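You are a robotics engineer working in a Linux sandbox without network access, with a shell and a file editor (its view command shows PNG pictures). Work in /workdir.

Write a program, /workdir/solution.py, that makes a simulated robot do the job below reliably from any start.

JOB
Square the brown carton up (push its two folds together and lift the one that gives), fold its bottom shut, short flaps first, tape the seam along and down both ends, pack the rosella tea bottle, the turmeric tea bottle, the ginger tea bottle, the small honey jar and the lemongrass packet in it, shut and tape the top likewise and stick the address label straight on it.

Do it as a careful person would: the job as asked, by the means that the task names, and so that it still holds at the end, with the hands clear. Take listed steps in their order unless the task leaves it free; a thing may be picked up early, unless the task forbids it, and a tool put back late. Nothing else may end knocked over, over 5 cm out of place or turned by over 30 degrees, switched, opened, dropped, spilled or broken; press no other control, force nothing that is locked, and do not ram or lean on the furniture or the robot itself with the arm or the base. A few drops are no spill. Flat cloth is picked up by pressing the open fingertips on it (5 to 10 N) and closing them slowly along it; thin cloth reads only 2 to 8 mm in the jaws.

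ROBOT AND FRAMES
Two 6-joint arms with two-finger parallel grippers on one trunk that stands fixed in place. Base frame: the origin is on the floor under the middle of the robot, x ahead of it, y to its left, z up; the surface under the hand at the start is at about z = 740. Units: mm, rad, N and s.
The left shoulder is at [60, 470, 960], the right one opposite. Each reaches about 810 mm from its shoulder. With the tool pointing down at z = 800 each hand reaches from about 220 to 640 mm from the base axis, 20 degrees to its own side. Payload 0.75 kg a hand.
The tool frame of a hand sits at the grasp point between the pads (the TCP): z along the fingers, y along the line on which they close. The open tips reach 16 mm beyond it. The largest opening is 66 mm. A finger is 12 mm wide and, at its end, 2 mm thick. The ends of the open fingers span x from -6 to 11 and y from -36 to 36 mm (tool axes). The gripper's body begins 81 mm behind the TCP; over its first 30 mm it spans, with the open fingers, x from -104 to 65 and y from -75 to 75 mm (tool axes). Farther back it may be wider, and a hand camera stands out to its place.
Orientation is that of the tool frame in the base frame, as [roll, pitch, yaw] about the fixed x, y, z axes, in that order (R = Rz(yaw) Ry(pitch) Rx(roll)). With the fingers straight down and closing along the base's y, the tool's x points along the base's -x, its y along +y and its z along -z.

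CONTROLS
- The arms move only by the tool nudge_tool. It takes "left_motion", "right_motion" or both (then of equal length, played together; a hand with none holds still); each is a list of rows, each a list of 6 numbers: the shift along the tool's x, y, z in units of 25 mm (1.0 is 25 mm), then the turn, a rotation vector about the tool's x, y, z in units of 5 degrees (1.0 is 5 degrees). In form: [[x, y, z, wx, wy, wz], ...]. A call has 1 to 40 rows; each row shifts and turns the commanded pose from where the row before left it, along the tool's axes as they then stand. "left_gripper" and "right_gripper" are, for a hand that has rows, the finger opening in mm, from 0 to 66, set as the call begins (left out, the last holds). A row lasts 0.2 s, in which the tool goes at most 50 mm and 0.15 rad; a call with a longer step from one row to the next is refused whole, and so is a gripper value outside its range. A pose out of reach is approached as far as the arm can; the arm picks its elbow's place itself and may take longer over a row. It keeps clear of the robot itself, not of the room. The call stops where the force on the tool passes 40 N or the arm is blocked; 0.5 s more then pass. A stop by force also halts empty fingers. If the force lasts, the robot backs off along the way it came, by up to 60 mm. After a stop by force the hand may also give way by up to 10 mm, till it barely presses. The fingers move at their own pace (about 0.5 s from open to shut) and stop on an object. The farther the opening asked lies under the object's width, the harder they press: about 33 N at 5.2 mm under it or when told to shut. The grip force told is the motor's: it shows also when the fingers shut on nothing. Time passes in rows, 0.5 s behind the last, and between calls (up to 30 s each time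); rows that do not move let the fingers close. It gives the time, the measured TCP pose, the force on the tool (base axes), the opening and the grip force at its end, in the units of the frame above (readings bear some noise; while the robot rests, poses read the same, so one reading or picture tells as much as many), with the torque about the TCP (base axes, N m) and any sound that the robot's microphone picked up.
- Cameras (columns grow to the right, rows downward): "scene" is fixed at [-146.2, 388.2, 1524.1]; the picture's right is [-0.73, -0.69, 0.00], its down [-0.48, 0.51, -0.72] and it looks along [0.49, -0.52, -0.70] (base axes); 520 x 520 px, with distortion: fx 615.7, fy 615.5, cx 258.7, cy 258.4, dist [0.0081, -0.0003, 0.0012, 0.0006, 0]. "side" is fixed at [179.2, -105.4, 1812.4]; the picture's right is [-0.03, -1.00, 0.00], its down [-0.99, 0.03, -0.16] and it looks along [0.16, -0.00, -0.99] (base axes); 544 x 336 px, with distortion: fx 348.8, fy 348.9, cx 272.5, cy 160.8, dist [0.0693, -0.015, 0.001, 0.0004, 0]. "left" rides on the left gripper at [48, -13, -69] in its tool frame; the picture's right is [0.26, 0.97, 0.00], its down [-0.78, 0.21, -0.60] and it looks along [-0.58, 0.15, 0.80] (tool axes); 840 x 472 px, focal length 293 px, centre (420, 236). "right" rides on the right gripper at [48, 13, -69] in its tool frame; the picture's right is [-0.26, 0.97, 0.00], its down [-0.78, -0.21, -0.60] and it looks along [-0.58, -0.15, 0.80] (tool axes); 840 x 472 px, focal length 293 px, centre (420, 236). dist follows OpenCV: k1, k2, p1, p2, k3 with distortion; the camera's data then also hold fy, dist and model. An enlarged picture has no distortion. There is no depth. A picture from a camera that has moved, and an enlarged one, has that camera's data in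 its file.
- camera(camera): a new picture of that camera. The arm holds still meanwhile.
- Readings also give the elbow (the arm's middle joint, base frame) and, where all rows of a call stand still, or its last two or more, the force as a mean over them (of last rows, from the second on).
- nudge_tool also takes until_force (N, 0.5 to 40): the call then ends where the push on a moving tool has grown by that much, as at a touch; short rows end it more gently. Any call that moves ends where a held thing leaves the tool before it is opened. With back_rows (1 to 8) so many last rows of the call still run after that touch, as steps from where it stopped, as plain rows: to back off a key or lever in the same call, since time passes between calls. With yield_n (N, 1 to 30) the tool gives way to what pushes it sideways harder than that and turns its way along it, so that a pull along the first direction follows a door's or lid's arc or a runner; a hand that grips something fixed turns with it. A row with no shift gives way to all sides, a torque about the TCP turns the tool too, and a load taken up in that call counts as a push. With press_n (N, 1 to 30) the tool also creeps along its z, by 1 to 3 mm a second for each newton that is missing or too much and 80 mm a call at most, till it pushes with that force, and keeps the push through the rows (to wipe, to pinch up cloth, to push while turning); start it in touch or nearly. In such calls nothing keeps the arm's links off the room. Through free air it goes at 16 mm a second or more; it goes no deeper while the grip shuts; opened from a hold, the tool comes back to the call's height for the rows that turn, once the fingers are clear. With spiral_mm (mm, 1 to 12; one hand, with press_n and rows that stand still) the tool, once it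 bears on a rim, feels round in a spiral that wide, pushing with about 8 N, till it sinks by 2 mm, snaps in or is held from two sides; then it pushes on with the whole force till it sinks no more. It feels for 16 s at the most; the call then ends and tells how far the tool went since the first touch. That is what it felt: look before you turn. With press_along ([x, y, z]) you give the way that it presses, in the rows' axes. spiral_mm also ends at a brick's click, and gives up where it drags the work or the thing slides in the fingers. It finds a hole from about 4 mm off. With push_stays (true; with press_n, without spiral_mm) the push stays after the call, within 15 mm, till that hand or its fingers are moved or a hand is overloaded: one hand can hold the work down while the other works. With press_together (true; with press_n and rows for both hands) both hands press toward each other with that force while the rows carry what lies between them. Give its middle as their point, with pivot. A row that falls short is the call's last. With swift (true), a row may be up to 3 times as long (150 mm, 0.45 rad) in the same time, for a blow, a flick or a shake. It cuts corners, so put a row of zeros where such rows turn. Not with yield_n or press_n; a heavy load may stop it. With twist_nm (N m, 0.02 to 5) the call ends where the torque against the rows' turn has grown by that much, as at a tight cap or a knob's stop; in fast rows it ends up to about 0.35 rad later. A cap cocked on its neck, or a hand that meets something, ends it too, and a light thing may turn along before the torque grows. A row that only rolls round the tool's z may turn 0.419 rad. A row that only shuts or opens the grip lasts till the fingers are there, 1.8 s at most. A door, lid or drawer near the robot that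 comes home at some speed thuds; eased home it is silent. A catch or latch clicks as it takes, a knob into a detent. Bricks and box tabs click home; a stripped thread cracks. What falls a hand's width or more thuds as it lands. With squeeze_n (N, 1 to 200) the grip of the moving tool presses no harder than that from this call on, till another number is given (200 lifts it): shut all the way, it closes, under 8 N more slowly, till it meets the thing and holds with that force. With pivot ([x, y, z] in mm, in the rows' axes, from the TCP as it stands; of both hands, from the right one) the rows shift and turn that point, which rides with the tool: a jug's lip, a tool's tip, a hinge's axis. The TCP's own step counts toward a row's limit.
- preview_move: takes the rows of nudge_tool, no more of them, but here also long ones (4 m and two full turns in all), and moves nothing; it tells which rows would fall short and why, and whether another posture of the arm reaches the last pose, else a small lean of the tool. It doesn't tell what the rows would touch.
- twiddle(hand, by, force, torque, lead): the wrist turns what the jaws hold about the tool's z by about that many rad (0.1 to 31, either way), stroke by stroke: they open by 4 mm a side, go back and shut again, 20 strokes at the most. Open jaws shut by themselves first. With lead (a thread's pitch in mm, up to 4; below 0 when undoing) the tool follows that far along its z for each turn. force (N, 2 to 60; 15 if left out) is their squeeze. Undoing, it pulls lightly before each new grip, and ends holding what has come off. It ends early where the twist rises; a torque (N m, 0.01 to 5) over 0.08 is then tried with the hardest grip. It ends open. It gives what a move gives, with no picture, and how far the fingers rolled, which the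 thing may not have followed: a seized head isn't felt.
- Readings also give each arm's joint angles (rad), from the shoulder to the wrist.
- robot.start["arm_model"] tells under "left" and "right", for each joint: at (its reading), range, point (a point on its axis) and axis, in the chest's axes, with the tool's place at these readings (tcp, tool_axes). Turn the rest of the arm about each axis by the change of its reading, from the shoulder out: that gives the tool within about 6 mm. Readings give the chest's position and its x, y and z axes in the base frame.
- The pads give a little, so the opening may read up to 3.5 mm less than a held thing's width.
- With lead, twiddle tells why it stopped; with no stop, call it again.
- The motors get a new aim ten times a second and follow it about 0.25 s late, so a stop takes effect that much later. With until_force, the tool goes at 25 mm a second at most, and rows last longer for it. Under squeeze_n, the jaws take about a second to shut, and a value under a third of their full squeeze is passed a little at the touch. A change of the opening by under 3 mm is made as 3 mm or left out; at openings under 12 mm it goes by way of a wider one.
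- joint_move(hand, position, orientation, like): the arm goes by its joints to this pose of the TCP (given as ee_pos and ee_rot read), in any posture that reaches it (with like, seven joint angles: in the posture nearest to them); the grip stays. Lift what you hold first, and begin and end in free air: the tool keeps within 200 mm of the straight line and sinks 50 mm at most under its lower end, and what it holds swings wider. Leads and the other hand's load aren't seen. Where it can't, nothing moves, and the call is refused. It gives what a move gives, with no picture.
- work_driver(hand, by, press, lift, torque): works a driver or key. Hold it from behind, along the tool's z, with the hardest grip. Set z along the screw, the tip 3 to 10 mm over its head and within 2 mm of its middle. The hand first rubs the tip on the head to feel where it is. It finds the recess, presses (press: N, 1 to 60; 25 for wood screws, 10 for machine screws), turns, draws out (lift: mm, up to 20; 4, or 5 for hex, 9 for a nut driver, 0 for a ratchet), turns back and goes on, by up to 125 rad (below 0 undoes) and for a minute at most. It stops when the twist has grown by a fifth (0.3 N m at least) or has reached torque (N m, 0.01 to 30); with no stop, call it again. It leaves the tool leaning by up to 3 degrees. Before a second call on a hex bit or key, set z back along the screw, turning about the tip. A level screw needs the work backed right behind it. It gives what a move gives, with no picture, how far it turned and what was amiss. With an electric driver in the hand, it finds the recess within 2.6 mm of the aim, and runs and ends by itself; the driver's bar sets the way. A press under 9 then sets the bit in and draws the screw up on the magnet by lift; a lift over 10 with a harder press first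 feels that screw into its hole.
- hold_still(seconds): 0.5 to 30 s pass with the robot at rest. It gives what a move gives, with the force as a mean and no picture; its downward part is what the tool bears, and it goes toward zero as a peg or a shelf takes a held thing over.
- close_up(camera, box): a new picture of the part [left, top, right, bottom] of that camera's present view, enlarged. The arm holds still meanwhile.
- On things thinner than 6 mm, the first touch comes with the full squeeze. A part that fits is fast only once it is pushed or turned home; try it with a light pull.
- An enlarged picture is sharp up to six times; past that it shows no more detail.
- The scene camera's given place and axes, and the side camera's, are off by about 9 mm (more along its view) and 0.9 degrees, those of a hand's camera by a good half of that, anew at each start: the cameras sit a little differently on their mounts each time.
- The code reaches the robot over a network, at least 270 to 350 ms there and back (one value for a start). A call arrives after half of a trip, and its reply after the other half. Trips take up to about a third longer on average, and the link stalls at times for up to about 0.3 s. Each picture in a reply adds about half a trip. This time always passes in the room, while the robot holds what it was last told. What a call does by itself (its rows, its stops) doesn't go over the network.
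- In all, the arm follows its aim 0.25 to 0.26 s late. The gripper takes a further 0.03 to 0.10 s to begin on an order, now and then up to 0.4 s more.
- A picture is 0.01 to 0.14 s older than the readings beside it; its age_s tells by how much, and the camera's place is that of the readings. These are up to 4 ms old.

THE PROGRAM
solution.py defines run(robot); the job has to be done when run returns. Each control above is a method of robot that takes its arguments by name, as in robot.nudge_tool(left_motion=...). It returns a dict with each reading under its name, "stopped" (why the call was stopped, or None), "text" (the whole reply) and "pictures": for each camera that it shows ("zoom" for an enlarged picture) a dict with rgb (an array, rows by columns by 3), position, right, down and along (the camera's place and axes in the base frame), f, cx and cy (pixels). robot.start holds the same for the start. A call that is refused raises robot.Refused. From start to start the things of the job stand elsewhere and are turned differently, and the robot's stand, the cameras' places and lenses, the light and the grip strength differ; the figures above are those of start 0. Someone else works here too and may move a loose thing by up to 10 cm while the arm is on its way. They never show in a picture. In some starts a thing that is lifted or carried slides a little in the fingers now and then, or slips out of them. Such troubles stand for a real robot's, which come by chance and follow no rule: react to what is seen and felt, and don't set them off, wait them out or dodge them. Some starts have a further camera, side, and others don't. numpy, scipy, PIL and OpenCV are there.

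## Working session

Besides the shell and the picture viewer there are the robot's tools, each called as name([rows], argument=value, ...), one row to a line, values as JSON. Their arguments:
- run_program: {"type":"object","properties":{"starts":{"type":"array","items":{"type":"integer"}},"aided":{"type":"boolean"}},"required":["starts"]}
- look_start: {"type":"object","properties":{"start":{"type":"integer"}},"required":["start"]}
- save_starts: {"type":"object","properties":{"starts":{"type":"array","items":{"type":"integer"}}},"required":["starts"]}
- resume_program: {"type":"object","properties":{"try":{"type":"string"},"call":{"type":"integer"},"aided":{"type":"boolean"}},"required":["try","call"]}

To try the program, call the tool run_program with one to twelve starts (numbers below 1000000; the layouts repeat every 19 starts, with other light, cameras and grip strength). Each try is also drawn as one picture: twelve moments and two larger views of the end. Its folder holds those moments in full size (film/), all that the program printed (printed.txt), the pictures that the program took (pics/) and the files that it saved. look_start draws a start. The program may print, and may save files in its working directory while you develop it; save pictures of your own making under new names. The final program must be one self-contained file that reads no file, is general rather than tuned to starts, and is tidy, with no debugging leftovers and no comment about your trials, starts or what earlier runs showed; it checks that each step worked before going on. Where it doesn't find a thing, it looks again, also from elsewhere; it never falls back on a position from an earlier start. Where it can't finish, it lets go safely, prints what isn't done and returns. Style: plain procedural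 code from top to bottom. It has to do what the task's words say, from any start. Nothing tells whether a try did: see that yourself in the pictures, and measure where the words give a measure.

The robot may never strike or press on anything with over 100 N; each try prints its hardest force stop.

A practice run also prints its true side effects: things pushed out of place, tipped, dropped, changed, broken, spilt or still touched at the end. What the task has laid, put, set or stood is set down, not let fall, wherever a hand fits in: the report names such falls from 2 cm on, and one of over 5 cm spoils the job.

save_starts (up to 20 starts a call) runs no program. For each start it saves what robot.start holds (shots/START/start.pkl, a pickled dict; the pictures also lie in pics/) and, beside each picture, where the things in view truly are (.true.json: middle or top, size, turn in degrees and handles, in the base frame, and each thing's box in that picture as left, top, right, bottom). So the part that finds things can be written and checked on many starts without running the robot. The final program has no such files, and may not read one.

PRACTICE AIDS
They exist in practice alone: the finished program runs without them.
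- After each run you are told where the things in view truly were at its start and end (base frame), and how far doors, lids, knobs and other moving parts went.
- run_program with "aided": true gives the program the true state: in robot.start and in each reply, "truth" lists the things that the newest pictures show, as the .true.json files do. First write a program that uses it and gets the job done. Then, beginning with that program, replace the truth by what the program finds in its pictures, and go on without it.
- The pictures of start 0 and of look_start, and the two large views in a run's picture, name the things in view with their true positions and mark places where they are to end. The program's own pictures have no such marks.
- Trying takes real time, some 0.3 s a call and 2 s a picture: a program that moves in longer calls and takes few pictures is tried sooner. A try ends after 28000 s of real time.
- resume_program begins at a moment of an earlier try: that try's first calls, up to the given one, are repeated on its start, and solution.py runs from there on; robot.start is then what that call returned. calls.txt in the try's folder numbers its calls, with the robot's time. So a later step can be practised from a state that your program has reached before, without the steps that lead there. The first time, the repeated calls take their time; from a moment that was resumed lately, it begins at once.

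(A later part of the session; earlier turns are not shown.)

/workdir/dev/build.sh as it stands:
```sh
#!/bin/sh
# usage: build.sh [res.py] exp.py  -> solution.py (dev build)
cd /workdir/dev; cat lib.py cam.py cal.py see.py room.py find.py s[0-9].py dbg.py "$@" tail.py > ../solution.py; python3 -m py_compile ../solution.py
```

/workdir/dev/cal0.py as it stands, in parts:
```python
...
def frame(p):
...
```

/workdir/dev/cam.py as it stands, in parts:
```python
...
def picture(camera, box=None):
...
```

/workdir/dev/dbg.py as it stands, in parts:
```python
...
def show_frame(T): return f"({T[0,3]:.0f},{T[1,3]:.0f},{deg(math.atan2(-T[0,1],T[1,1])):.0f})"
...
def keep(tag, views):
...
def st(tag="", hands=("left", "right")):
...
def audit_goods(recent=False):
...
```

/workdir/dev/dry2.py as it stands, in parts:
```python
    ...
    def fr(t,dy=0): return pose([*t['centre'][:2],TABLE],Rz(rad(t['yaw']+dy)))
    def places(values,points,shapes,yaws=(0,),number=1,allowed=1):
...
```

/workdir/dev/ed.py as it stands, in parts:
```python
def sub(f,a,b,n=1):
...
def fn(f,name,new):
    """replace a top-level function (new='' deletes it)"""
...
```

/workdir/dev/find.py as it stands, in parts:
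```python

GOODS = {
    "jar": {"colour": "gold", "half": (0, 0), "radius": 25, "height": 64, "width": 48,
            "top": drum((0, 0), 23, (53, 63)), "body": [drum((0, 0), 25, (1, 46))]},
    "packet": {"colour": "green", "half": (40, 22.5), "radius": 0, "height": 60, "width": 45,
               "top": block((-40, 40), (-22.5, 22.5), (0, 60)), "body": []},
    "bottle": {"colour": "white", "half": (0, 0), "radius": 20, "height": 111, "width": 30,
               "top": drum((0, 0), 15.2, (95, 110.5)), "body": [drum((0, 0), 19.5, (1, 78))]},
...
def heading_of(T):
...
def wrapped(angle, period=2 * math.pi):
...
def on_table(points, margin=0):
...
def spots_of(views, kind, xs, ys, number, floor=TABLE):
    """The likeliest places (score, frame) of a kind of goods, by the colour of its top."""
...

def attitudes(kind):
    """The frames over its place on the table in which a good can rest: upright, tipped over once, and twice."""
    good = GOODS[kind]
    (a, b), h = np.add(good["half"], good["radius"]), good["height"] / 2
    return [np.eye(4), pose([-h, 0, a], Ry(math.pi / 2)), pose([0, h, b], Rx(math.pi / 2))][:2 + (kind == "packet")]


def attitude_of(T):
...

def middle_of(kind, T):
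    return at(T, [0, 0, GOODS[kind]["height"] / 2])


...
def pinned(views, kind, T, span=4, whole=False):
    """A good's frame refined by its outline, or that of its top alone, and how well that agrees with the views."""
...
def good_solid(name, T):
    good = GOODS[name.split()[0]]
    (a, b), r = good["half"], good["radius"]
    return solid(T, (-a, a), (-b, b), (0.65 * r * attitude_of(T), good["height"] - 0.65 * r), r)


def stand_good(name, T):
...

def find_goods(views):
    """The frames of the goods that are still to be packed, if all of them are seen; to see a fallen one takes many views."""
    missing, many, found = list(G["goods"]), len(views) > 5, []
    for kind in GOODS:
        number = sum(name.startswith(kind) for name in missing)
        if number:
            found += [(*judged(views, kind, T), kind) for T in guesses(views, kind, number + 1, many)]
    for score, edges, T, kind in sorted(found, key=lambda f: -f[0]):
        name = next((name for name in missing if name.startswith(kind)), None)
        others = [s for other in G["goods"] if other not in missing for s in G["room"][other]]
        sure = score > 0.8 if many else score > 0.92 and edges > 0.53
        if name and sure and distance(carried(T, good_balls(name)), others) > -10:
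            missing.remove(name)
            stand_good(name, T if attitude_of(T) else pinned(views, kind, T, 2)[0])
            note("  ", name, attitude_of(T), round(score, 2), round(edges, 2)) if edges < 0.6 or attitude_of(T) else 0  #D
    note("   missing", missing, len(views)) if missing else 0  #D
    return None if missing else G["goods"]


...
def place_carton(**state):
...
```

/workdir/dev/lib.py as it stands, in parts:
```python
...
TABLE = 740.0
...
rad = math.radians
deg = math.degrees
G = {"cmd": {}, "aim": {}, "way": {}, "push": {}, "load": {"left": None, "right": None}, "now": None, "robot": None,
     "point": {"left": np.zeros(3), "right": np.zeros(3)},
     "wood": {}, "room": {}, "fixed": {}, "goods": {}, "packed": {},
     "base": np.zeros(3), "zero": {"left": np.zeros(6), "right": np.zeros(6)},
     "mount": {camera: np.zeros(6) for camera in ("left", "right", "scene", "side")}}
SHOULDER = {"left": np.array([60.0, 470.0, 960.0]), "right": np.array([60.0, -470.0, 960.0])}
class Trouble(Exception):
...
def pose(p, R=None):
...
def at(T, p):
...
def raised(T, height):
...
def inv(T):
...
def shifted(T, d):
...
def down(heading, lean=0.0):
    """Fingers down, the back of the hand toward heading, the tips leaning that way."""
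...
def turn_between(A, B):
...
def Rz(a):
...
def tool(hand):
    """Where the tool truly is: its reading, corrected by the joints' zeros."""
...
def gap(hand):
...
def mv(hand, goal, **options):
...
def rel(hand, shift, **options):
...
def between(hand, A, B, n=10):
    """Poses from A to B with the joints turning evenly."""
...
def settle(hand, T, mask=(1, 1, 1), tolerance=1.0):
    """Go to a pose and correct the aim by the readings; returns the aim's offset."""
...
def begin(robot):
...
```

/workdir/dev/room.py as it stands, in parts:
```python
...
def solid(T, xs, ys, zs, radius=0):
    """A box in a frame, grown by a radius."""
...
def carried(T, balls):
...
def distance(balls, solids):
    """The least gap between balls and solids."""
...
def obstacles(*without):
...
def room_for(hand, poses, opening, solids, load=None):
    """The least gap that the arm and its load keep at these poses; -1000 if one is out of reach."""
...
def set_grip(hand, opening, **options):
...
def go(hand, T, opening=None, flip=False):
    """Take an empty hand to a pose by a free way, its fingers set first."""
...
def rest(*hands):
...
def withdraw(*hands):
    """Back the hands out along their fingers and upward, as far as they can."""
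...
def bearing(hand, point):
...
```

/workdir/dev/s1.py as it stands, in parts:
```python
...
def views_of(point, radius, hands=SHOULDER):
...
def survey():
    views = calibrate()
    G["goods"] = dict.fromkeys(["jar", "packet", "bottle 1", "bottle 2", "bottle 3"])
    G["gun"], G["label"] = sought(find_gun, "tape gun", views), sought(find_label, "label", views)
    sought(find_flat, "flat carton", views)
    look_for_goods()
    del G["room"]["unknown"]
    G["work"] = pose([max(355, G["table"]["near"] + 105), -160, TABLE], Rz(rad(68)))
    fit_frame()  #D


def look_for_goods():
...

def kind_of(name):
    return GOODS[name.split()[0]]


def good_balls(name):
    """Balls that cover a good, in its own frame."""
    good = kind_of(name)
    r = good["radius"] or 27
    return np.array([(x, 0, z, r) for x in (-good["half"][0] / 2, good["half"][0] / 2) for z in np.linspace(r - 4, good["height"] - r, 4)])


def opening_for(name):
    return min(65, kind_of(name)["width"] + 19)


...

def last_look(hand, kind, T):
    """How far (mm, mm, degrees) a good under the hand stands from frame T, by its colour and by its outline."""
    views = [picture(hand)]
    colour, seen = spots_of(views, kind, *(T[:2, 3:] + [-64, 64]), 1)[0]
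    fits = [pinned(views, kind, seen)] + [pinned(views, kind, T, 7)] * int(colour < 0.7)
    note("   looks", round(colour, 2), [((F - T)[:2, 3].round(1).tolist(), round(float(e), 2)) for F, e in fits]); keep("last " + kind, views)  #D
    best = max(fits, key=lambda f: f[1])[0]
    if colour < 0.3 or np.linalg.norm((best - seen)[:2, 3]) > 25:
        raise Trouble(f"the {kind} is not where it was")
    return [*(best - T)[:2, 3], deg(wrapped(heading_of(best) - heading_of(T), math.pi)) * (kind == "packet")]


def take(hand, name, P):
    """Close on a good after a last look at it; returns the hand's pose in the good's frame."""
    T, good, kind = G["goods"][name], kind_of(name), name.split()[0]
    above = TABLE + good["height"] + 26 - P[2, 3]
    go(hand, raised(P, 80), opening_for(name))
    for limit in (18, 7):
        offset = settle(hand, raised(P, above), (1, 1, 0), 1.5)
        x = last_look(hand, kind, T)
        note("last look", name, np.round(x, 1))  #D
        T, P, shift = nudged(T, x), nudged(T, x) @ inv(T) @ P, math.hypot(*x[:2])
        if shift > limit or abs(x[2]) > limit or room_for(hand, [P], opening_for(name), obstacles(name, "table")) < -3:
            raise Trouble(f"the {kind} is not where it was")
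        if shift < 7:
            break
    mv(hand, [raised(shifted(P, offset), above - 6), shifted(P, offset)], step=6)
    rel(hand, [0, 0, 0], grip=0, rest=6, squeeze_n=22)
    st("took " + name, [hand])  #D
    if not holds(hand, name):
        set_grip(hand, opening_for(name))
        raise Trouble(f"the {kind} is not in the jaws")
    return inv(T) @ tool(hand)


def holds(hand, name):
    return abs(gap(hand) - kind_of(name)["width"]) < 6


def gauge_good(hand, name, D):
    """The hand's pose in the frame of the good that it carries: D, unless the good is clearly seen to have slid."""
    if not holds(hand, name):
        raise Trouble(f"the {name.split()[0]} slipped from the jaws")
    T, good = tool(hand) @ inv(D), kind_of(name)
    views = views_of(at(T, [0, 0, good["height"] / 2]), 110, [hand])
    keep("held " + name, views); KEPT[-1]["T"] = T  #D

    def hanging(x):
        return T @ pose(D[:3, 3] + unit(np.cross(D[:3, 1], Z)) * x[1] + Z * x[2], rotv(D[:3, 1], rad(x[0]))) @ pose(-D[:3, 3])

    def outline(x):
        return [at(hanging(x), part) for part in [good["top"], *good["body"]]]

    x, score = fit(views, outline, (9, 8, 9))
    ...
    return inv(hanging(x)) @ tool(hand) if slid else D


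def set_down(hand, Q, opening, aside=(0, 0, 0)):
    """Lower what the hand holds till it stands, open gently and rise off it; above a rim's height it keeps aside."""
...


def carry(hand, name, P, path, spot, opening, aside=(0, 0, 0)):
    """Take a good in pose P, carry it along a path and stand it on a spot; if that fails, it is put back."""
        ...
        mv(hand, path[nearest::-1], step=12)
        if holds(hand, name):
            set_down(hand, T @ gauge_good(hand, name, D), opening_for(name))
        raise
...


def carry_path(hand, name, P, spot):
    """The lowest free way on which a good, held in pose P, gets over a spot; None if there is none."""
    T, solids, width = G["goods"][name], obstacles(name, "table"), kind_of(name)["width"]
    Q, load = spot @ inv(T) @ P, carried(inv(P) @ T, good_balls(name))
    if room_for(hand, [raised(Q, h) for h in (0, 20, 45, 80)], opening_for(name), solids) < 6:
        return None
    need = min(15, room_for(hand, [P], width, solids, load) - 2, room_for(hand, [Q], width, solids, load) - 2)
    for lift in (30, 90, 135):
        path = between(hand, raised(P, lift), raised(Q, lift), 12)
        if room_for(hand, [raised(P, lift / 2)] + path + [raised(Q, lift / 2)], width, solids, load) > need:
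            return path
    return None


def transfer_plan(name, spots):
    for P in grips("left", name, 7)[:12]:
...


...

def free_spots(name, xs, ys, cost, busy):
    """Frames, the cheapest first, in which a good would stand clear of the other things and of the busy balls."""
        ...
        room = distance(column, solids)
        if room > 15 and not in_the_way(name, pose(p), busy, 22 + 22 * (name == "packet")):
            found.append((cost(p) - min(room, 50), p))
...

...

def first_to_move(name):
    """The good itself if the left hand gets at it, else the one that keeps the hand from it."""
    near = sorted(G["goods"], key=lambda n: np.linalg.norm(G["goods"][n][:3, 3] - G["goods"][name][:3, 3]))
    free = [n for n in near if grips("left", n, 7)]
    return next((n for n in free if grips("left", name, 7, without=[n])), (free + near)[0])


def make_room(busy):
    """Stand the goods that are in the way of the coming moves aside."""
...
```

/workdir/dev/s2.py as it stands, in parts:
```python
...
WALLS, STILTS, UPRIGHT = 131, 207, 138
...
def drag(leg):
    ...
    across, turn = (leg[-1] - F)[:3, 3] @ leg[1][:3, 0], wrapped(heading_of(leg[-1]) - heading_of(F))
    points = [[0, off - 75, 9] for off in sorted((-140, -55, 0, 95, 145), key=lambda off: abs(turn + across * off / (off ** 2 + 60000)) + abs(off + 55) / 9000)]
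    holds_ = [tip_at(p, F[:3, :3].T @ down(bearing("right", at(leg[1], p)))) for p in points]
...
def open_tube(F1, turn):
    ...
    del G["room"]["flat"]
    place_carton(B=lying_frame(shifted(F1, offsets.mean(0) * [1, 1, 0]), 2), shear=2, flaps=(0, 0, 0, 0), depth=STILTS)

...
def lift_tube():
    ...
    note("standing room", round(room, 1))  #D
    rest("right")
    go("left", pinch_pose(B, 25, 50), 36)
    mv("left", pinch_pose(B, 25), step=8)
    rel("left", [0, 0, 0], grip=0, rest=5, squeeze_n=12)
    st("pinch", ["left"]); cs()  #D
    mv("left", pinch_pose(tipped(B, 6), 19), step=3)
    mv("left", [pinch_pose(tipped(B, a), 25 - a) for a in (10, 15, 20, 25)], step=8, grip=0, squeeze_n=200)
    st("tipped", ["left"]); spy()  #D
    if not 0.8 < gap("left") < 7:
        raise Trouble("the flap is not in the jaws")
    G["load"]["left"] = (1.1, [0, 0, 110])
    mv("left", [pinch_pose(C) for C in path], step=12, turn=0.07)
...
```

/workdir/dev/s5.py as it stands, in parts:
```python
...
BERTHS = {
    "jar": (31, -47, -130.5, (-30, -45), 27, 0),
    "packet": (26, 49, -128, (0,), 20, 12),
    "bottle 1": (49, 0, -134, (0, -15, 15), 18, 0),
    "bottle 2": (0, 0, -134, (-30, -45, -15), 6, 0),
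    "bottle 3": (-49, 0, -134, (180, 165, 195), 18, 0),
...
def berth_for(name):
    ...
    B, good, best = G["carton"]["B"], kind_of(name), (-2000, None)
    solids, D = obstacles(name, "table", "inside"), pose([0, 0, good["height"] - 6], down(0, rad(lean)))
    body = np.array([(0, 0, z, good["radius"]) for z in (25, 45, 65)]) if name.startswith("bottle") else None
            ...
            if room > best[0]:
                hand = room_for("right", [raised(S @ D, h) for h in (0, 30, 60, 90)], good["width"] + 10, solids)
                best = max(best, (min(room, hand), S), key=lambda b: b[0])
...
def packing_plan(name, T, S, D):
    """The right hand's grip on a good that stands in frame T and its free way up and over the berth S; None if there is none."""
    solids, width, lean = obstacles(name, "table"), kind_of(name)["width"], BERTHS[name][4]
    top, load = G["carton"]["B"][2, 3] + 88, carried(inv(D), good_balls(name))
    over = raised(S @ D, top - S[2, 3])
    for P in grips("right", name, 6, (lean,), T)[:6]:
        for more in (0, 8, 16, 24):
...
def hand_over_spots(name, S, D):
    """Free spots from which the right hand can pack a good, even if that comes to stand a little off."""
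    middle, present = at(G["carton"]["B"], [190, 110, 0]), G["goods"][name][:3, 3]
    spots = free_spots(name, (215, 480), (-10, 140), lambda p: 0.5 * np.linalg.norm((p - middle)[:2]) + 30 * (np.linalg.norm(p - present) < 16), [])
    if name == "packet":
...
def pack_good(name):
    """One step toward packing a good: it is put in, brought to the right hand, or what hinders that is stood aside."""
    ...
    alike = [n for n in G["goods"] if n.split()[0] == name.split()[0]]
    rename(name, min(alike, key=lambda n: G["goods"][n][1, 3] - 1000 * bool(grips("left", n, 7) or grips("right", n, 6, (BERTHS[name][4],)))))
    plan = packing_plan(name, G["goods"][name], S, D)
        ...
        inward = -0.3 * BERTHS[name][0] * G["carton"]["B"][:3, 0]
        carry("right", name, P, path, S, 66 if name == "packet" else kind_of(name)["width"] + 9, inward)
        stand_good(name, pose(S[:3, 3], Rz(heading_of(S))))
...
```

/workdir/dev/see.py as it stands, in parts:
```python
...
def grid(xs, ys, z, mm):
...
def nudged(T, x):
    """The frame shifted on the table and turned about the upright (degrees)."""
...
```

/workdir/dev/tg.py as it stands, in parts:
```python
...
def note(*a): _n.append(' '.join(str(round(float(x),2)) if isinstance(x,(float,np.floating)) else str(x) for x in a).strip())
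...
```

```bash
cd /workdir/dev; python3 - <<'EOF'
from ed import *
sub('s2.py','shifted(F1, offsets.mean(0) * [1, 1, 0]), 2), shear=2,','shifted(F1, offsets.mean(0) * [1, 1, 0] + 22 * Y), -4), shear=-4,')
sub('find.py','"height": 64, "width": 48,','"height": 64, "widths": (48, 50), "depth": 6,')
sub('find.py','"height": 60, "width": 45,','"height": 60, "widths": (45, 45, 60), "depth": 6,')
sub('find.py','"height": 111, "width": 30,','"height": 111, "widths": (30, 39), "depth": 4,')
sub('find.py','GOODS = {','# Each kind: colour of its top, size, width in the jaws in each attitude, depth of the grip, outline.\nGOODS = {')
sub('find.py','def middle_of(kind, T):\n    return at(T, [0, 0, GOODS[kind]["height"] / 2])','def middle_of(name, T):\n    return at(T, [0, 0, kind_of(name)["height"] / 2])')
sub('find.py','def attitudes(kind):\n    """The frames over its place on the table in which a good can rest: upright, tipped over once, and twice."""\n    good = GOODS[kind]','def kind_of(name):\n    return GOODS[name.split()[0]]\n\n\ndef attitudes(kind):\n    """The frames over its place on the table in which a good can rest: upright, tipped over once, and twice."""\n    good = kind_of(kind)')
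sub('find.py','    good = GOODS[name.split()[0]]\n','    good = kind_of(name)\n')
fn('s1.py','kind_of','')
fn('s1.py','opening_for','''
def width_of(name):
    return kind_of(name)["widths"][attitude_of(G["goods"][name])]


def opening_for(name):
    return min(66, width_of(name) + 18)


def grip_options(hand, name, T, leans):
    """Headings, leans and the point for a grip on a standing good's top, or on a fallen one's middle from the end that is to rise."""
    good, k = kind_of(name), attitude_of(T)
    if k == 0:
        headings = heading_of(T) + np.array([0, math.pi]) if name == "packet" else bearing(hand, T[:3, 3]) + np.radians(np.arange(-120, 121, 15))
        return [(heading, lean) for heading in headings for lean in leans or (0, 12, 24, 36, 48)], at(T, [0, 0, good["height"] - good["depth"]])
    x, y, _ = T[:3, :3] @ attitudes(name)[k - 1][2, :3]
    options = [(math.atan2(-side * y, -side * x), side * lean) for side in (1, -1) for lean in leans or (45, 55, 35)]
    return options, np.maximum(middle_of(name, T) + 2 * Z, [-math.inf, -math.inf, TABLE + 27])
''')
fn('s1.py','grips','''
def grips(hand, name, leans=None, T=None, without=()):
    """Poses in which the hand can take a good, the best first."""
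    T, solids, found = G["goods"][name] if T is None else T, obstacles(name, *without), []
    options, point = grip_options(hand, name, T, leans)
    for heading, lean in options:
        P = pose(point, down(heading, rad(lean)))
        room = room_for(hand, [raised(P, h) for h in (0, 20, 45, 80)], opening_for(name), solids)
        if room > 4:
            found.append((abs(wrapped(heading - bearing(hand, point))) * 2 + abs(lean) / 8 - min(room, 18), P))
    return [P for _, P in sorted(found, key=lambda f: f[0])]
''')
fn('s1.py','last_look','''
def last_look(hand, kind, T):
    """The frame of the good that is believed to be in frame T under the hand, by its outline and by its colour."""
    views = views_of(middle_of(kind, T), 110, [hand]) if attitude_of(T) else [picture(hand)]
    best, edges = pinned(views, kind, T, 7)
    sure = edges > (0.4 if attitude_of(T) else 0.62)
    if edges < 0.74 and not attitude_of(T):
        colour, S = spots_of(views, kind, *(T[:2, 3:] + [-64, 64]), 1)[0]
        turn = deg(wrapped(heading_of(S) - heading_of(T), math.pi)) * (kind == "packet")
        other, better = pinned(views, kind, nudged(T, [*(S - T)[:2, 3], turn]))
        best = other if better > edges else best
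        sure = sure or (colour > 0.3 and np.linalg.norm((best - S)[:2, 3]) < 15)
        note("   looks", round(colour, 2), round(better, 2))  #D
    note("last look", kind, round(edges, 2), (best - T)[:2, 3], round(deg(turn_between(best, T)), 1)); keep("last " + kind, views)  #D
    if not sure:
        raise Trouble(f"the {kind} is not where it was")
    return best
''')
fn('s1.py','take','''
def take(hand, name, P):
    """Close on a good after a last look at it; returns the hand's pose in the good's frame."""
    T, kind = G["goods"][name], name.split()[0]
    above = 2 * middle_of(name, T)[2] - TABLE + 26 - P[2, 3]
    go(hand, raised(P, 80), opening_for(name))
    for limit in (18, 7):
        offset, seen = settle(hand, raised(P, above), (1, 1, 0), 1.5), last_look(hand, kind, T)
        change = max(np.linalg.norm(middle_of(name, seen) - middle_of(name, T)), deg(turn_between(seen, T)))
        T, P = seen, seen @ inv(T) @ P
        if change > limit or room_for(hand, [P], opening_for(name), obstacles(name)) < -3:
            raise Trouble(f"the {kind} is not where it was")
        if change < 7:
            break
    mv(hand, raised(shifted(P, offset), above - 6), step=6)
    for height in (0, 5):
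        mv(hand, raised(shifted(P, offset), height), step=6)
        rel(hand, [0, 0, 0], grip=0, rest=6, squeeze_n=22)
        st("took " + name, [hand])  #D
        if holds(hand, name):
            return inv(T) @ tool(hand)
        set_grip(hand, opening_for(name))
    raise Trouble(f"the {kind} is not in the jaws")
''')
fn('s1.py','holds','''
def holds(hand, name):
    return -6 < gap(hand) - width_of(name) < 2.5
''')
sub('s1.py','''    T, good = tool(hand) @ inv(D), kind_of(name)
    views = views_of(at(T, [0, 0, good["height"] / 2]), 110, [hand])
''','''    if attitude_of(G["goods"][name]):
        return D
    T, good = tool(hand) @ inv(D), kind_of(name)
    views = views_of(middle_of(name, T), 110, [hand])
''')
fn('s1.py','set_down','''
def set_down(hand, Q, opening, aside=(0, 0, 0), highest=26):
    """Lower what the hand holds till it stands, open gently and rise off it; above a rim's height it keeps aside."""
    Q = shifted(Q, settle(hand, pose([*(Q[:3, 3] + aside)[:2], G["aim"][hand][2, 3] - 6], Q[:3, :3]), (1, 1, 0), 1.5))
    for height, step in ((122, 12), (116, 4), (55, 12), (38, 8), (24, 8), (16, 4), (8, 4), (-1.5, 3)):
        if G["aim"][hand][2, 3] > Q[2, 3] + height:
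            mv(hand, shifted(raised(Q, height), np.multiply(aside, height > 120)), step=step)
            if (tool(hand) - Q)[2, 3] > height + (4.5 if height < 24 else 11):
                break
    height, width = (tool(hand) - Q)[2, 3], gap(hand)
    st(f"set {height:.0f}", [hand])  #D
    if height > highest:
        raise Trouble("something is in the way of setting down")
    mv(hand, raised(Q, height - 2), grip=0, rest=4, squeeze_n=3)
    set_grip(hand, min(66, width + 5))
    set_grip(hand, opening)
    mv(hand, raised(Q, height + 40), step=8)
''')
sub('s1.py','set_down(hand, T @ gauge_good(hand, name, D), opening_for(name))','set_down(hand, T @ gauge_good(hand, name, D), opening_for(name), highest=math.inf)')
sub('s1.py','        if holds(hand, name):\n            set_down','        if gap(hand) > 15:\n            set_down')
fn('s1.py','carry_path','''
def carry_path(hand, name, P, spot):
    """The lowest free way on which a good, held in pose P, gets over a spot; None if there is none."""
    T, solids, width = G["goods"][name], obstacles(name, "table"), width_of(name)
    Q, load = spot @ inv(T) @ P, carried(inv(P) @ T, good_balls(name))
    if room_for(hand, [raised(Q, h) for h in (0, 20, 45, 80)], opening_for(name), obstacles(name)) < 6:
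        return None
    need = min(15, room_for(hand, [P], width, solids, load) - 2, room_for(hand, [Q], width, solids, load) - 2)
    for lift in (30, 90, 135):
        path = between(hand, raised(P, lift), raised(Q, lift), 12)
        if (room_for(hand, [raised(P, lift / 2)] + path + [raised(Q, lift / 2)], width, solids, load) > need
                and room_for(hand, path, width, G["room"]["table"], load) > 10):
            return path
    return None
''')
fn('s1.py','transfer_plan','''
def transfer_plan(name, spots, hand="left", leans=None):
    """The hand, its grip, its way and the first of the spots that it can take a good to; None if there is none."""
    for P in grips(hand, name, leans)[:12]:
        for spot in spots:
            path = carry_path(hand, name, P, spot)
            if path:
                return hand, P, path, spot
    return None
''')
fn('s1.py','transfer','''
def transfer(name, plan):
    if plan is None:
        raise Trouble(f"no way is free for the {name.split()[0]}")
    hand, P, path, spot = plan
    note("transfer", hand, name, attitude_of(G["goods"][name]), show_frame(G["goods"][name]), "->", attitude_of(spot), show_frame(spot), "lift", round(path[0][2, 3] - P[2, 3]), "lean", round(deg(math.acos(-P[2, 2]))))  #D
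    rest(*[other for other in SHOULDER if other != hand])
    carry(hand, name, P, path, spot, opening_for(name))
    stand_good(name, spot)
    audit_goods(True)  #D
''')
fn('s1.py','free_spots','''
def free_places(name, xs, ys, cost, busy, radius):
    """Places on the table, the cheapest first, that are that far from the other things and from the busy balls."""
    solids, found = obstacles(name, "table"), []
    points = grid(xs, ys, TABLE, 15).reshape(-1, 3)
    for p in points[on_table(points, max(45, radius))]:
        room = distance(np.array([(*p[:2], TABLE + z, radius) for z in (25, 55, 85)]), solids)
        column = solid(pose(p), (0, 0), (0, 0), (0, kind_of(name)["height"] - 0.65 * radius), radius)
        if room > 15 and (len(busy) == 0 or distance(busy, [column]) > 22):
            found.append((cost(p) - min(room, 50), p))
    return [p for _, p in sorted(found, key=lambda f: f[0])]


def free_spots(name, xs, ys, cost, busy=()):
    """Frames in which a standing good can be stood at the best free places."""
    places_ = free_places(name, xs, ys, cost, busy, 44 if name == "packet" else 25)[:40]
    return [pose(p, Rz(rad(turn)) @ G["goods"][name][:3, :3]) for p in places_ for turn in (0, 45, -45, 90, -90)]


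def righting_plan(name, busy):
    """A transfer that tips a fallen good back up, or else one that lays it where a hand gets at it for that."""
    T, k = G["goods"][name], attitude_of(G["goods"][name])
    for A, leans, radius in ((attitudes(name)[k - 1], None, 46), (attitudes(name)[k], (0, 20, -20, -40), 60)):
        places_ = free_places(name, (200, 600), (0, 390), lambda p: 0.08 * np.linalg.norm(p - T[:3, 3]), busy, radius)
        spots = [pose(p, Rz(rad(yaw))) @ A for p in places_[::1 + len(places_) // 16] for yaw in range(0, 360, 30)]
        spots = [S for S in spots if not attitude_of(S) or len(grips("left", name, T=S)) > 1]
        plan = transfer_plan(name, spots, "left", leans) or transfer_plan(name, spots, "right", leans)
        if plan:
            return plan
    return None


def stand_aside(name, ys, cost, busy=()):
    fallen = attitude_of(G["goods"][name])
    transfer(name, righting_plan(name, busy) if fallen else transfer_plan(name, free_spots(name, (200, 600), ys, cost, busy)))
''')
fn('s1.py','in_the_way','')
fn('s1.py','first_to_move','''
def first_to_move(name):
    """The good itself if a hand gets at it, else the one that keeps the left hand from it."""
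    near = sorted(G["goods"], key=lambda n: np.linalg.norm(G["goods"][n][:3, 3] - G["goods"][name][:3, 3]))
    free = [n for n in near if (righting_plan(n, ()) if attitude_of(G["goods"][n]) else grips("left", n))]
    return next((n for n in free if n == name or grips("left", name, without=[n])), (free + near)[0])
''')
fn('s1.py','make_room','''
def make_room(busy=()):
    """Stand fallen goods up, and those that are in the way of the coming moves aside."""
    for _ in range(16):
        names = [n for n, T in G["goods"].items() if attitude_of(T) or (len(busy) and distance(busy, G["room"][n]) < 14)]
        if not names:
            return
        wanted = max(names, key=lambda n: G["goods"][n][1, 3] + 1000 * bool(grips("left", n)))
        name, start = first_to_move(wanted), G["goods"][wanted][:3, 3]
        try:
            stand_aside(name, (60, 390), lambda p: (0.08 if name == wanted else -0.08) * np.linalg.norm(p - start), busy)
            if len(names) > 1:
                continue
        except Trouble as why:
            note("TROUBLE", why)  #D
            withdraw(*[hand for hand in SHOULDER if tool(hand)[2, 3] < 960])
        look_for_goods()
    raise Trouble("the goods cannot be stood aside")
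''')
# s5
sub('s5.py','good["height"] - 6]','good["height"] - good["depth"]]')
sub('s5.py','good["width"] + 10','width_of(name) + 10')
sub('s5.py','obstacles(name, "table"), kind_of(name)["width"], BERTHS','obstacles(name, "table"), width_of(name), BERTHS')
sub('s5.py','grips("right", name, 6, (lean,), T)','grips("right", name, (lean,), T)')
sub('s5.py','bool(grips("left", n, 7) or grips("right", n, 6, (BERTHS[name][4],)))','bool(grips("left", n) or grips("right", n, (BERTHS[name][4],)))')
sub('s5.py','kind_of(name)["width"] + 9','width_of(name) + 9')
sub('s5.py','''    rest("right")
    (sure, tight), first = hand_over_spots(name, S, D), first_to_move(name)
    spots = next((spots for spots in (sure, tight) if first == name and transfer_plan(name, spots)), None)
    note("spots", len(sure), len(tight), spots is sure)  #D
    if first == name and not spots:
        first = min(G["goods"], key=lambda n: np.linalg.norm(G["goods"][n][:3, 3] - [300, 60, TABLE]) + 1000 * (n == name))
        first = first_to_move(first)
    elif first == name:
        return transfer(name, spots)
    transfer(first, free_spots(first, (200, 600), (190, 440), lambda p: -0.1 * np.linalg.norm(p - G["goods"][name][:3, 3]), []))
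''','''    first = first_to_move(name)
    if first == name:
        sure, tight = hand_over_spots(name, S, D)
        plan = transfer_plan(name, sure) or transfer_plan(name, tight)
        note("spots", len(sure), len(tight))  #D
        if plan:
            return transfer(name, plan)
        first = first_to_move(min(G["goods"], key=lambda n: np.linalg.norm(G["goods"][n][:3, 3] - [300, 60, TABLE]) + 1000 * (n == name)))
    stand_aside(first, (190, 390), lambda p: -0.1 * np.linalg.norm(p - G["goods"][name][:3, 3]))
''')
sub('s5.py','(np.linalg.norm(p - present) < 16), [])','(np.linalg.norm(p - present) < 16))')
sub('s5.py','''        look_for_goods()
        try:
            pack_good(''','''        look_for_goods()
        make_room()
        try:
            pack_good(''')
EOF
grep -n '"width"\|in_the_way' *.py | grep -v "^res.py" | cut -c1-140 | head; cat dry2.py; grep -h "^took" ../runs/0{79,80}_start*/log.txt | awk '{print $2, $NF}' | sed 's/g=//' | awk '{k=$1" "int($2+0.5); c[k]++} END{for(k in c) print k, c[k]}' | sort | tr '\n' ';'
```

```text
#!/usr/bin/env python3
"""dry2.py layouts...: kinematic dry run of ../solution.py, finders replaced by the truth"""
import sys,pickle,os,time,numpy as np
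sys.path.insert(0,'/workdir/dev')
from lay import things
os.makedirs('/tmp/dry'+sys.argv[1],exist_ok=True); os.chdir('/tmp/dry'+sys.argv[1])
NEAR={1:280,7:240,10:260,11:230,13:270}
def one(s):
    M={}; exec(compile(open('/workdir/solution.py').read(),'solution.py','exec'),M); globals().update({k:v for k,v in M.items() if k not in('things','os','time','sys')})
    d=things(s); s0=pickle.load(open(f'/workdir/shots/{s}/start.pkl','rb'))
    class R:
        class Refused(Exception): pass
        def __init__(s):
            s.now={k:v for k,v in s0.items() if k!='pictures'}; s.start=dict(s.now)
            s.T={h:pose(s.now[h+'_ee_pos'],Rot.from_euler('xyz',s.now[h+'_ee_rot']).as_matrix()) for h in SHOULDER}
            s.q={h:np.delete(np.array(s.now[h+'_joint angles']),2) for h in SHOULDER}
        def reply(s,dt):
            r=s.now=dict(s.now,stopped=None); r['time_s']+=dt
            for h in SHOULDER:
                T=fk(h,s.q[h])[0]; r[h+'_ee_pos']=list(T[:3,3]); r[h+'_ee_rot']=list(Rot.from_matrix(T[:3,:3]).as_euler('xyz')); r[h+'_joint angles']=list(np.insert(s.q[h],2,0))
            return r
        def nudge_tool(s,**k):
            for h in SHOULDER:
                for row in k.get(h+'_motion',[]):
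                    n=len(k[h+'_motion']); row=np.array(row)
                    if np.linalg.norm(row[:3])>2 or np.linalg.norm(row[3:])*rad(5)>0.15: note('DRY: row too long',row)
                    s.T[h]=s.T[h]@pose(row[:3]*25,Rot.from_rotvec(row[3:]*rad(5)).as_matrix())
                    q=follow(h,[s.T[h]],s.q[h],0)
                    if q is None: note('DRY: unreachable',h,s.T[h][:3,3].round())
                    else: s.q[h]=q[0]
                if h+'_gripper' in k:
                    g=k[h+'_gripper']
                    if g==0 and k.get('squeeze_n',200)>=20 and 'held' in s.__dict__ and s.held: g=s.held; s.held=None
                    elif g==0 and s.now[h+'_finger_gap'] not in (66,) and k.get('squeeze_n') in (3,6,12,200): g=min(s.now[h+'_finger_gap'],3) if k['squeeze_n']!=3 else s.now[h+'_finger_gap']
                    s.now[h+'_finger_gap']=g
            return s.reply(1+0.2*n)
        def joint_move(s,hand,position,orientation,like):
            s.T[hand]=pose(position,Rot.from_euler('xyz',orientation).as_matrix()); s.q[hand]=np.delete(like,2); return s.reply(3)
        def hold_still(s,seconds): return s.reply(seconds)
    r=R()
    M['lag']=lambda *a:np.zeros(6); M['give']=lambda *a:np.zeros(6)
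    def calibrate():
        near=NEAR.get(s,185); G['table']={'near':near,'left':420,'far':max(600,d['address label']['centre'][0]+110)}; furnish(near,G['table']['far']); G['room']['unknown']=[]; rest(); return []
    M['calibrate']=calibrate; M['views_of']=lambda *a,**k:[]; M['picture']=lambda *a,**k:{}; M['close_view']=lambda *a,**k:{}; M['keep']=lambda *a:0
    M['fit_frame']=M['audit_goods']=M['audit_carton']=M['cs']=M['st']=lambda *a,**k:0
    M['chart']=lambda views,c,p:np.zeros(p.shape[:2],np.float32); M['refined']=lambda v,T,*a,**k:(T,0.9)
    def fr(t,dy=0): return pose([*t['centre'][:2],TABLE],Rz(rad(t['yaw']+dy)))
    def places(values,points,shapes,yaws=(0,),number=1,allowed=1):
        c=shapes[0][0]
        if c==(0,-75): return [(1,G['flat'] if 'flat' in G else fr(d.get('brown carton',{'centre':[460 if s==1 else 420,-150 if s==1 else -250],'yaw':-90}),90))]
        if c==(36,8.5): return [(1,fr(d.get('blue tape gun',{'centre':[NEAR.get(s,185)+200,-490],'yaw':10})))]
        return [(1,fr(d['address label'],90))]
    M['places']=places
    def spots_of(views,kind,xs,ys,n):
        if n==1: r.held=GOODS[kind]['width']; return [(1,pose([np.mean(xs),np.mean(ys),TABLE],G['goods']['packet'][:3,:3] if kind=='packet' else np.eye(3)))]
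        have=[T for k,T in G['goods'].items() if k.startswith(kind) and T is not None]
        return [(1,T) for T in have or [fr(t) for k,t in d.items() if k.endswith(kind)]]
    M['spots_of']=spots_of; M['fit_carton']=lambda *a:0.5
    if os.path.exists('/workdir/dev/dryx.py'): exec(open('/workdir/dev/dryx.py').read(),dict(globals(),M=M,r=r,d=d,s=s))
    t=time.time(); M['run'](r); print('##',s,'cpu %.0f'%(time.time()-t)); print(''.join(l for l in open('log.txt') if not l.startswith(('flat ','gun ','label ','bottle [','jar [','packet [','last look'))).replace('  ',' '),end='')
for s in map(int,sys.argv[1:]): one(s)
bottle 28 22;bottle 29 36;bottle 30 9;bottle 31 5;bottle 32 2;bottle 33 4;bottle 34 1;bottle 37 8;bottle 38 1;jar 48 9;jar 49 22;jar 50 2;packet 42 1;packet 43 18;
```

```bash
cd /workdir/dev; python3 - <<'EOF'
from ed import *
sub('find.py','"widths": (48, 50)','"widths": (49, 50)')
sub('s1.py','gap(hand) - width_of(name) < 2.5','gap(hand) - width_of(name) < 3')
s=open('dry2.py').read()
a=s.index('    def spots_of'); b=s.index("    M['spots_of']")
s=s[:a]+'''    def find_goods(views):
        for kind in GOODS:
            for n,t in zip([n for n,T in G['goods'].items() if n.startswith(kind) and T is None],[t for k,t in d.items() if k.endswith(kind)]): stand_good(n,fr(t))
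        return G['goods']
    def last_look(hand,kind,T): r.held=GOODS[kind]['widths'][attitude_of(T)]; return T
    M['find_goods']=find_goods; M['last_look']=last_look
    def spots_of(*a): return []
'''+s[b:]
open('dry2.py','w').write(s)
EOF
cat dryx.py; cat tail.py; sed -n '/^def let_go/,$p' s6.py; ./build.sh e0.py; (./dry2.py 13 4 > /tmp/d1.txt 2>&1 & ./dry2.py 5 0 > /tmp/d2.txt 2>&1; wait); cat /tmp/d1.txt /tmp/d2.txt | grep -E "##|TROUB|FAIL|CRASH|DRY|END|^drag|Error" | cut -c1-300
```

```text
for k in ('audit_gun','spy','audit_held','audit_packed','audit_label','audit_roller'): M[k]=lambda *a:0
M['KEPT'].append({})
M['fit']=lambda v,m,spans,*a,**k:(np.zeros(len(spans)),np.float32(0.6))
_g=M['grip_gun']
def gg(turn): r.held=22; _g(turn)
M['grip_gun']=gg
_p=M['places']
def pl(values,points,shapes,*a,**k):
    if shapes[0][0]==(-88,-17): return [(1,G['gun'])]
    if shapes[0][0]==(36,8.5) and 'gun' in G: return [(1,shifted(G['gun'],[0,0,-29]))]
    return _p(values,points,shapes,*a,**k)
M['places']=pl
_r=M['roll']
M['roll']=lambda *a,**k:(_r(*a,**k),'rip snap')[1]
M['tape_shares']=lambda v:[1,1,1] if G['step']!=5 else [0,0,0]
def sp(views,kind,xs,ys,n,floor=None,_s=M['spots_of']):
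    if floor is not None: return [(1,pose([np.mean(xs),np.mean(ys),TABLE],G['packed']['packet'][:3,:3] if kind=='packet' else np.eye(3)))]
    return _s(views,kind,xs,ys,n)
M['spots_of']=sp
M['views_of']=lambda *a,**k:[{}]
M['note']=lambda *a,_n=M['note']: None if a and str(a[0]) in('roll','gauge','held','handle','inside','==','peak','plan','standing room','berth','pack') else _n(*a)
M['label_offset']=lambda v,s: pose([0,0,0])


_run = run
def run(robot):
    for t in robot.start.get("truth", []): TRUTH[t["name"]] = dict(t, n=G["n"])
    try:
        _run(robot)
    except Exception:
        import traceback
        note("CRASH", [l.strip()[:150] for l in traceback.format_exc().splitlines() if not set(l) <= set(" ~^") and 'File' not in l][3:], G.get("why"))
    note("END", G["n"], round(G["now"]["time_s"]))
    if REC: REC[-1]["G"] = state()
    pickle.dump(REC, open("rec.pkl", "wb")); pickle.dump(KEPT, open("kept.pkl", "wb"))
def let_go():
    """Lower whatever a hand still holds till it rests on something, open and draw back."""
    for hand in SHOULDER:
        try:
            forget()
            while 1 < gap(hand) < 55 and G["now"][hand + "_grasp_force"] > 3 and (tool(hand) - G["aim"][hand])[2, 3] < 5:
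                rel(hand, [0, 0, -8], step=4)
            G["load"][hand] = None
            set_grip(hand, 66, squeeze_n=200)
            withdraw(hand)
            rest(hand)
        except Trouble as why:
            print(f"The {hand} hand stays where it is: {why}.")


STEPS = [("finding the things", survey), ("squaring the carton up", square_up), ("standing it up", stand_up),
         ("folding the bottom", fold_flaps), ("taping the bottom", tape_seam), ("turning it over", turn_over), ("packing", pack),
         ("folding the top", fold_flaps), ("taping the top", tape_seam), ("sticking the label on", stick_label)]


def run(robot):
    begin(robot)
    for i, (name, step) in enumerate(STEPS):
        if i < G.get("step", 0) or i > G.get("until", 99): continue  #D
        G["step"] = i; note("==", i, name, G["n"], round(G["now"]["time_s"]))  #D
        try:
            step()
        except Trouble as why:
            note("FAILED", why, G.get("why")); raise  #D
            print(f"Stopped because {why}. Not done: {', '.join(name for name, _ in STEPS[i:])}.")
            return let_go()
    print("The carton is packed, taped and labelled.")
## 13 cpu 27
drag (526,-246,-31) (493,-93,-17) -92 -72.0
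drag (493,-93,-17) (370,-120,-0) -118 -72.0
END 803 1965
## 4 cpu 26
drag (307,-240,11) (357,-155,4) 61 73.0
drag (357,-155,4) (317,-160,0) -40 -128.0
END 773 1898
## 5 cpu 28
drag (303,-240,-3) (332,-120,-1) 25 -128.0
drag (332,-120,-1) (317,-180,-0) -15 23.0
END 803 1965
## 0 cpu 25
drag (363,-175,0) (345,-125,-0) -18 -72.0
drag (345,-125,-0) (327,-120,-0) -18 -72.0
END 752 1846
```

```bash
cd /workdir/dev; sed -i 's/sorted((-140, -55, 0, 95, 145)/sorted((-140, -100, -55, 0, 50, 95, 145)/' s2.py; cat > e43.py <<'EOF'


def run(robot):
    begin(robot); survey()
    rng = np.random.default_rng(int(G["label"][0, 3])); home = dict(G["goods"]); out = []
    if rng.random() < 0.7:
        del G["room"]["flat"]; place_carton(B=raised(G["work"], UPRIGHT), shear=0, flaps=[-31, -31, 0, 0], depth=UPRIGHT); out.append("carton")
    for trial in range(8):
        for n, T in home.items(): stand_good(n, T)
        name = ["jar", "bottle 1", "packet", "jar"][trial % 4]; k = 1 + (name == "packet" and trial > 3)
        for _ in range(200):
            p = np.array([rng.uniform(230, 520), rng.uniform(-30, 330), TABLE]); T = pose(p, Rz(rng.uniform(0, 7))) @ attitudes(name)[k]
            if on_table(p, 30) and distance(carried(T, good_balls(name)), obstacles(name, "table")) > 2: break
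        stand_good(name, T); t0 = time.time(); n0 = G["n"]; G["moves"] = ""
        try: make_room(); res = "ok"
        except Trouble as why: res = "FAIL"
        out.append(f"{name[0]}{k}({p[0]:.0f},{p[1]:.0f}) {G['moves']} {res} {time.time()-t0:.0f}s")
    note("RES", " | ".join(out))
_transfer = transfer
def transfer(name, plan):
    G["moves"] += "-" if plan is None else f"{name[0]}{plan[0][0]}{attitude_of(plan[3])},"
    if plan is None and G["moves"].endswith("--"): raise KeyError
    _transfer(name, plan)
_mr = make_room
def make_room():
    try: _mr()
    except KeyError: raise Trouble("x")
EOF
./build.sh e43.py; (timeout 550 ./dry2.py 13 4 1 6 > /tmp/d1.txt 2>&1 & timeout 550 ./dry2.py 5 0 2 9 > /tmp/d2.txt 2>&1; wait); cat /tmp/d1.txt /tmp/d2.txt | grep -E "##|TROUB|CRASH|DRY|RES|Error" | grep -v "no way is free"| cut -c1-400
```

```text
## 13 cpu 61
RES carton | j1(315,40) bl0,jl0, ok 1s | b1(498,203) bl0, ok 0s | p1(375,172) bl0,bl0,pl1,pl0, ok 4s | j1(508,184) bl0,bl0,bl0,pl0,pl0,pl0,pl0,pl0,pl0,pl0,pl0,pl0,pl0,pl0,pl0,pl0, FAIL 15s | j1(400,-28) bl0,bl0,bl0,pl0,pl0,pl0,pl0,pl0,pl0,pl0,pl0,pl0,pl0,pl0,pl0,pl0, FAIL 16s | b1(472,266) bl0, ok 0s | p2(468,286) pl2,pl1,pl0, ok 5s | j1(363,295) bl0,bl0,bl0,bl0,bl0,bl0,bl0,bl0,bl0,bl0,bl0,bl0,bl0
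## 4 cpu 11
RES j1(360,68) jl1,jl0, ok 2s | b1(231,315) bl1,bl0, ok 2s | p1(374,273) pl0, ok 0s | j1(286,192) pl0,jl0, ok 1s | j1(480,238) jl0, ok 0s | b1(475,129) bl1,bl0, ok 2s | p2(518,242) pl1,pl0, ok 2s | j1(312,113) pl0,jl0, ok 1s
## 1 cpu 31
RES carton | j1(312,222) jl1,jl0, ok 4s | b1(324,277) bl1,bl0, ok 2s | p1(442,165) bl0,pl0, ok 2s | j1(508,81) pl0,bl0,bl0,bl0,bl0,bl0,bl0,bl0,bl0,bl0,bl0,bl0,bl0,bl0,bl0,bl0, FAIL 15s | j1(459,222) bl0,jl1,jl0, ok 3s | b1(318,148) bl1,bl0, ok 2s | p2(473,96) pl1,pl0, ok 2s | j1(487,186) jl1,jl0, ok 2s
## 6 cpu 35
RES carton | j1(425,217) jl0, ok 0s | b1(516,192) bl1,bl0, ok 2s | p1(350,329) pl1,pl0, ok 2s | j1(431,172) jl1,jl0, ok 2s | j1(235,14) pl0,bl0,bl0,bl0,bl0,bl0,bl0,bl0,bl0,bl0,bl0,bl0,bl0,bl0,bl0,bl0, FAIL 18s | b1(476,198) bl1,bl0, ok 2s | p2(289,319) pl2,pl1,pl0, ok 6s | j1(406,261) bl0,jl0, ok 2s
## 5 cpu 11
RES j1(443,105) jl0, ok 0s | b1(517,232) bl1,bl0, ok 2s | p1(256,297) pl1,pl0, ok 2s | j1(475,243) jl0, ok 1s | j1(431,291) jl0, ok 1s | b1(403,270) bl0, ok 0s | p2(430,136) pl2,pl1,pl0, ok 5s | j1(342,273) jl0, ok 0s
## 0 cpu 34
RES carton | j1(330,62) jl1,jl0, ok 2s | b1(425,217) bl0, ok 0s | p1(431,268) pl0, ok 0s | j1(516,192) jl1,jl0, ok 2s | j1(350,329) jl1,jl0, ok 2s | b1(476,198) bl1,bl0, ok 2s | p2(289,319) pl1,pl0, ok 2s | j1(492,-25) bl0,bl0,pl0,bl0,bl0,bl0,bl0,bl0,bl0,bl0,bl0,bl0,bl0,bl0,bl0,bl0, FAIL 22s
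## 2 cpu 15
RES j1(472,143) pl0,jl1,jl0, ok 3s | b1(329,162) bl0, ok 0s | p1(280,219) pl1,pl0, ok 2s | j1(253,287) jl0, ok 1s | j1(258,83) bl0,bl0,jl1,jl0, ok 4s | b1(486,185) bl0, ok 0s | p2(422,78) pl2,pl1,pl0, ok 4s | j1(501,219) jl0, ok 0s
## 9 cpu 29
RES j1(293,246) jl0, ok 0s | b1(237,265) bl0,bl0,pl0,pl0,pl0,pl0,pl0,pl0,pl0,pl0,pl0,pl0,pl0,pl0,pl0,pl0, FAIL 16s | p1(377,190) pl0, ok 0s | j1(476,251) jl0, ok 0s | j1(240,257) jl0, ok 0s | b1(247,29) bl0,bl1,bl0, ok 3s | p2(255,-27) bl0,pl2,pl1,pl0, ok 7s | j1(244,299) jl1,jl0, ok 2s
```

```bash
cd /workdir/dev; sed -i 's/(0, 20, -20, -40), 60))/(0, 20, -20, 40, -40, 55, -55), 60))/' s1.py; python3 - <<'EOF'
s=open('e43.py').read()
s=s.replace("rng.random() < 0.7","True").replace("p = np.array([rng.uniform(230, 520), rng.uniform(-30, 330), TABLE]);","p = np.array([300, 60, TABLE]) + Rz(rng.uniform(0, 7)) @ [rng.uniform(20, 80), 0, 0];")
open('e44.py','w').write(s)
EOF
grep -h "^pack " ../runs/080_start*/log.txt | cut -d' ' -f2- | tr '\n' ' '; ./build.sh e44.py; (timeout 550 ./dry2.py 13 4 1 6 > /tmp/d1.txt 2>&1 & timeout 550 ./dry2.py 5 0 2 9 > /tmp/d2.txt 2>&1; wait); cat /tmp/d1.txt /tmp/d2.txt | grep -E "##|TROUB|CRASH|DRY|RES|Error" | grep -v "no way is free"| sed -E 's/(.l0,){5,}/…/g' | cut -c1-400
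```

```text
jar (320,110,51) packet (337,95,45) bottle 1 (335,80,48) bottle 2 (320,67,64) bottle 2 (319,64,64) bottle 3 (350,81,47) jar (338,91,4) packet (319,95,47) bottle 1 (320,80,50) bottle 2 (291,63,67) bottle 3 (320,81,50) jar (273,49,-7) packet (305,94,68) bottle 1 (320,82,50) bottle 2 (288,63,67) bottle 3 (315,66,65) jar (260,93,70) ## 13 cpu 70
RES carton | j1(325,55) bl0,jl0, ok 2s | b1(327,18) bl0,bl0,bl1,bl0, ok 4s | p1(369,49) bl0,bl0,pl0, ok 3s | j1(334,19) … FAIL 18s | j1(318,36) jl0, ok 4s | b1(335,54) bl0,bl0, ok 2s | p2(322,-6) … FAIL 34s | j1(326,16) bl0,jl0, ok 3s
## 4 cpu 26
RES carton | j1(344,76) jl0, ok 1s | b1(316,72) bl0,jl0,bl1,bl0, ok 5s | p1(292,8) jl0,bl0,pl1,pl0, ok 6s | j1(369,42) jl1,jl0, ok 2s | j1(350,109) pl0,jl0, ok 2s | b1(336,115) pl0,bl0, ok 2s | p2(297,91) pl2,pl1,pl0, ok 6s | j1(349,108) jl1,jl0, ok 2s
## 1 cpu 39
RES carton | j1(316,121) jl1,jl0, ok 3s | b1(368,98) bl0,pl0,bl1,bl0, ok 4s | p1(312,17) bl0,pl0, ok 2s | j1(323,109) bl0,jl0, ok 2s | j1(310,136) jl1,jl0, ok 2s | b1(360,7) … FAIL 16s | p2(333,127) bl0,pl1,pl0, ok 5s | j1(348,121) bl0,jl0, ok 4s
## 6 cpu 47
RES carton | j1(259,62) jl1,jl0, ok 2s | b1(255,44) bl1,bl0, ok 5s | p1(290,21) pl1,pl0, ok 2s | j1(254,50) pl0,jl1,jl0, ok 4s | j1(258,5) … FAIL 21s | b1(264,10) pl0,bl1,bl0, ok 4s | p2(284,73) pl2,pl1,pl0, ok 6s | j1(268,123) jl0, ok 1s
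## 5 cpu 78
RES carton | j1(325,1) … FAIL 21s | b1(366,104) bl1,bl0, ok 3s | p1(303,128) bl0,pl0, ok 2s | j1(314,0) … FAIL 21s | j1(281,14) … FAIL 20s | b1(369,93) bl1,bl0, ok 2s | p2(359,84) bl0,pl1,pl0, ok 5s | j1(317,135) pl0,jl1,jl0, ok 4s
## 0 cpu 48
RES carton | j1(259,62) jl1,jl0, ok 2s | b1(302,122) bl1,bl0, ok 3s | p1(311,84) pl1,pl0, ok 3s | j1(318,94) jl1,jl0, ok 3s | j1(254,50) bl0,jl1,jl0, ok 7s | b1(340,105) bl1,bl0, ok 2s | p2(359,78) jl0,pl1,pl0, ok 5s | j1(372,94) … FAIL 23s
## 2 cpu 70
RES carton | j1(267,92) bl0,jl0, ok 2s | b1(319,77) bl0,bl1,bl0, ok 3s | p1(302,86) bl0,bl0,pl1,pl0, ok 5s | j1(249,4) … FAIL 20s | j1(244,14) bl0,jl1,jl0, ok 4s | b1(320,116) bl0, ok 0s | p2(224,76) … FAIL 33s | j1(275,3) bl0,jl0, ok 2s
## 9 cpu 32
RES carton | j1(248,99) bl0,bl0,jl1,jl0, ok 5s | b1(354,63) bl0,bl0,bl1,bl0, ok 5s | p1(339,74) bl0,pl1,pl0, ok 3s | j1(359,57) bl0,bl0,jl1,jl0, ok 5s | j1(344,84) jl1,jl0, ok 2s | b1(340,55) bl0,bl1,bl0, ok 3s | p2(358,106) bl0,pl2,pl1,pl0, ok 7s | j1(353,100) jl1,jl0, ok 2s
```

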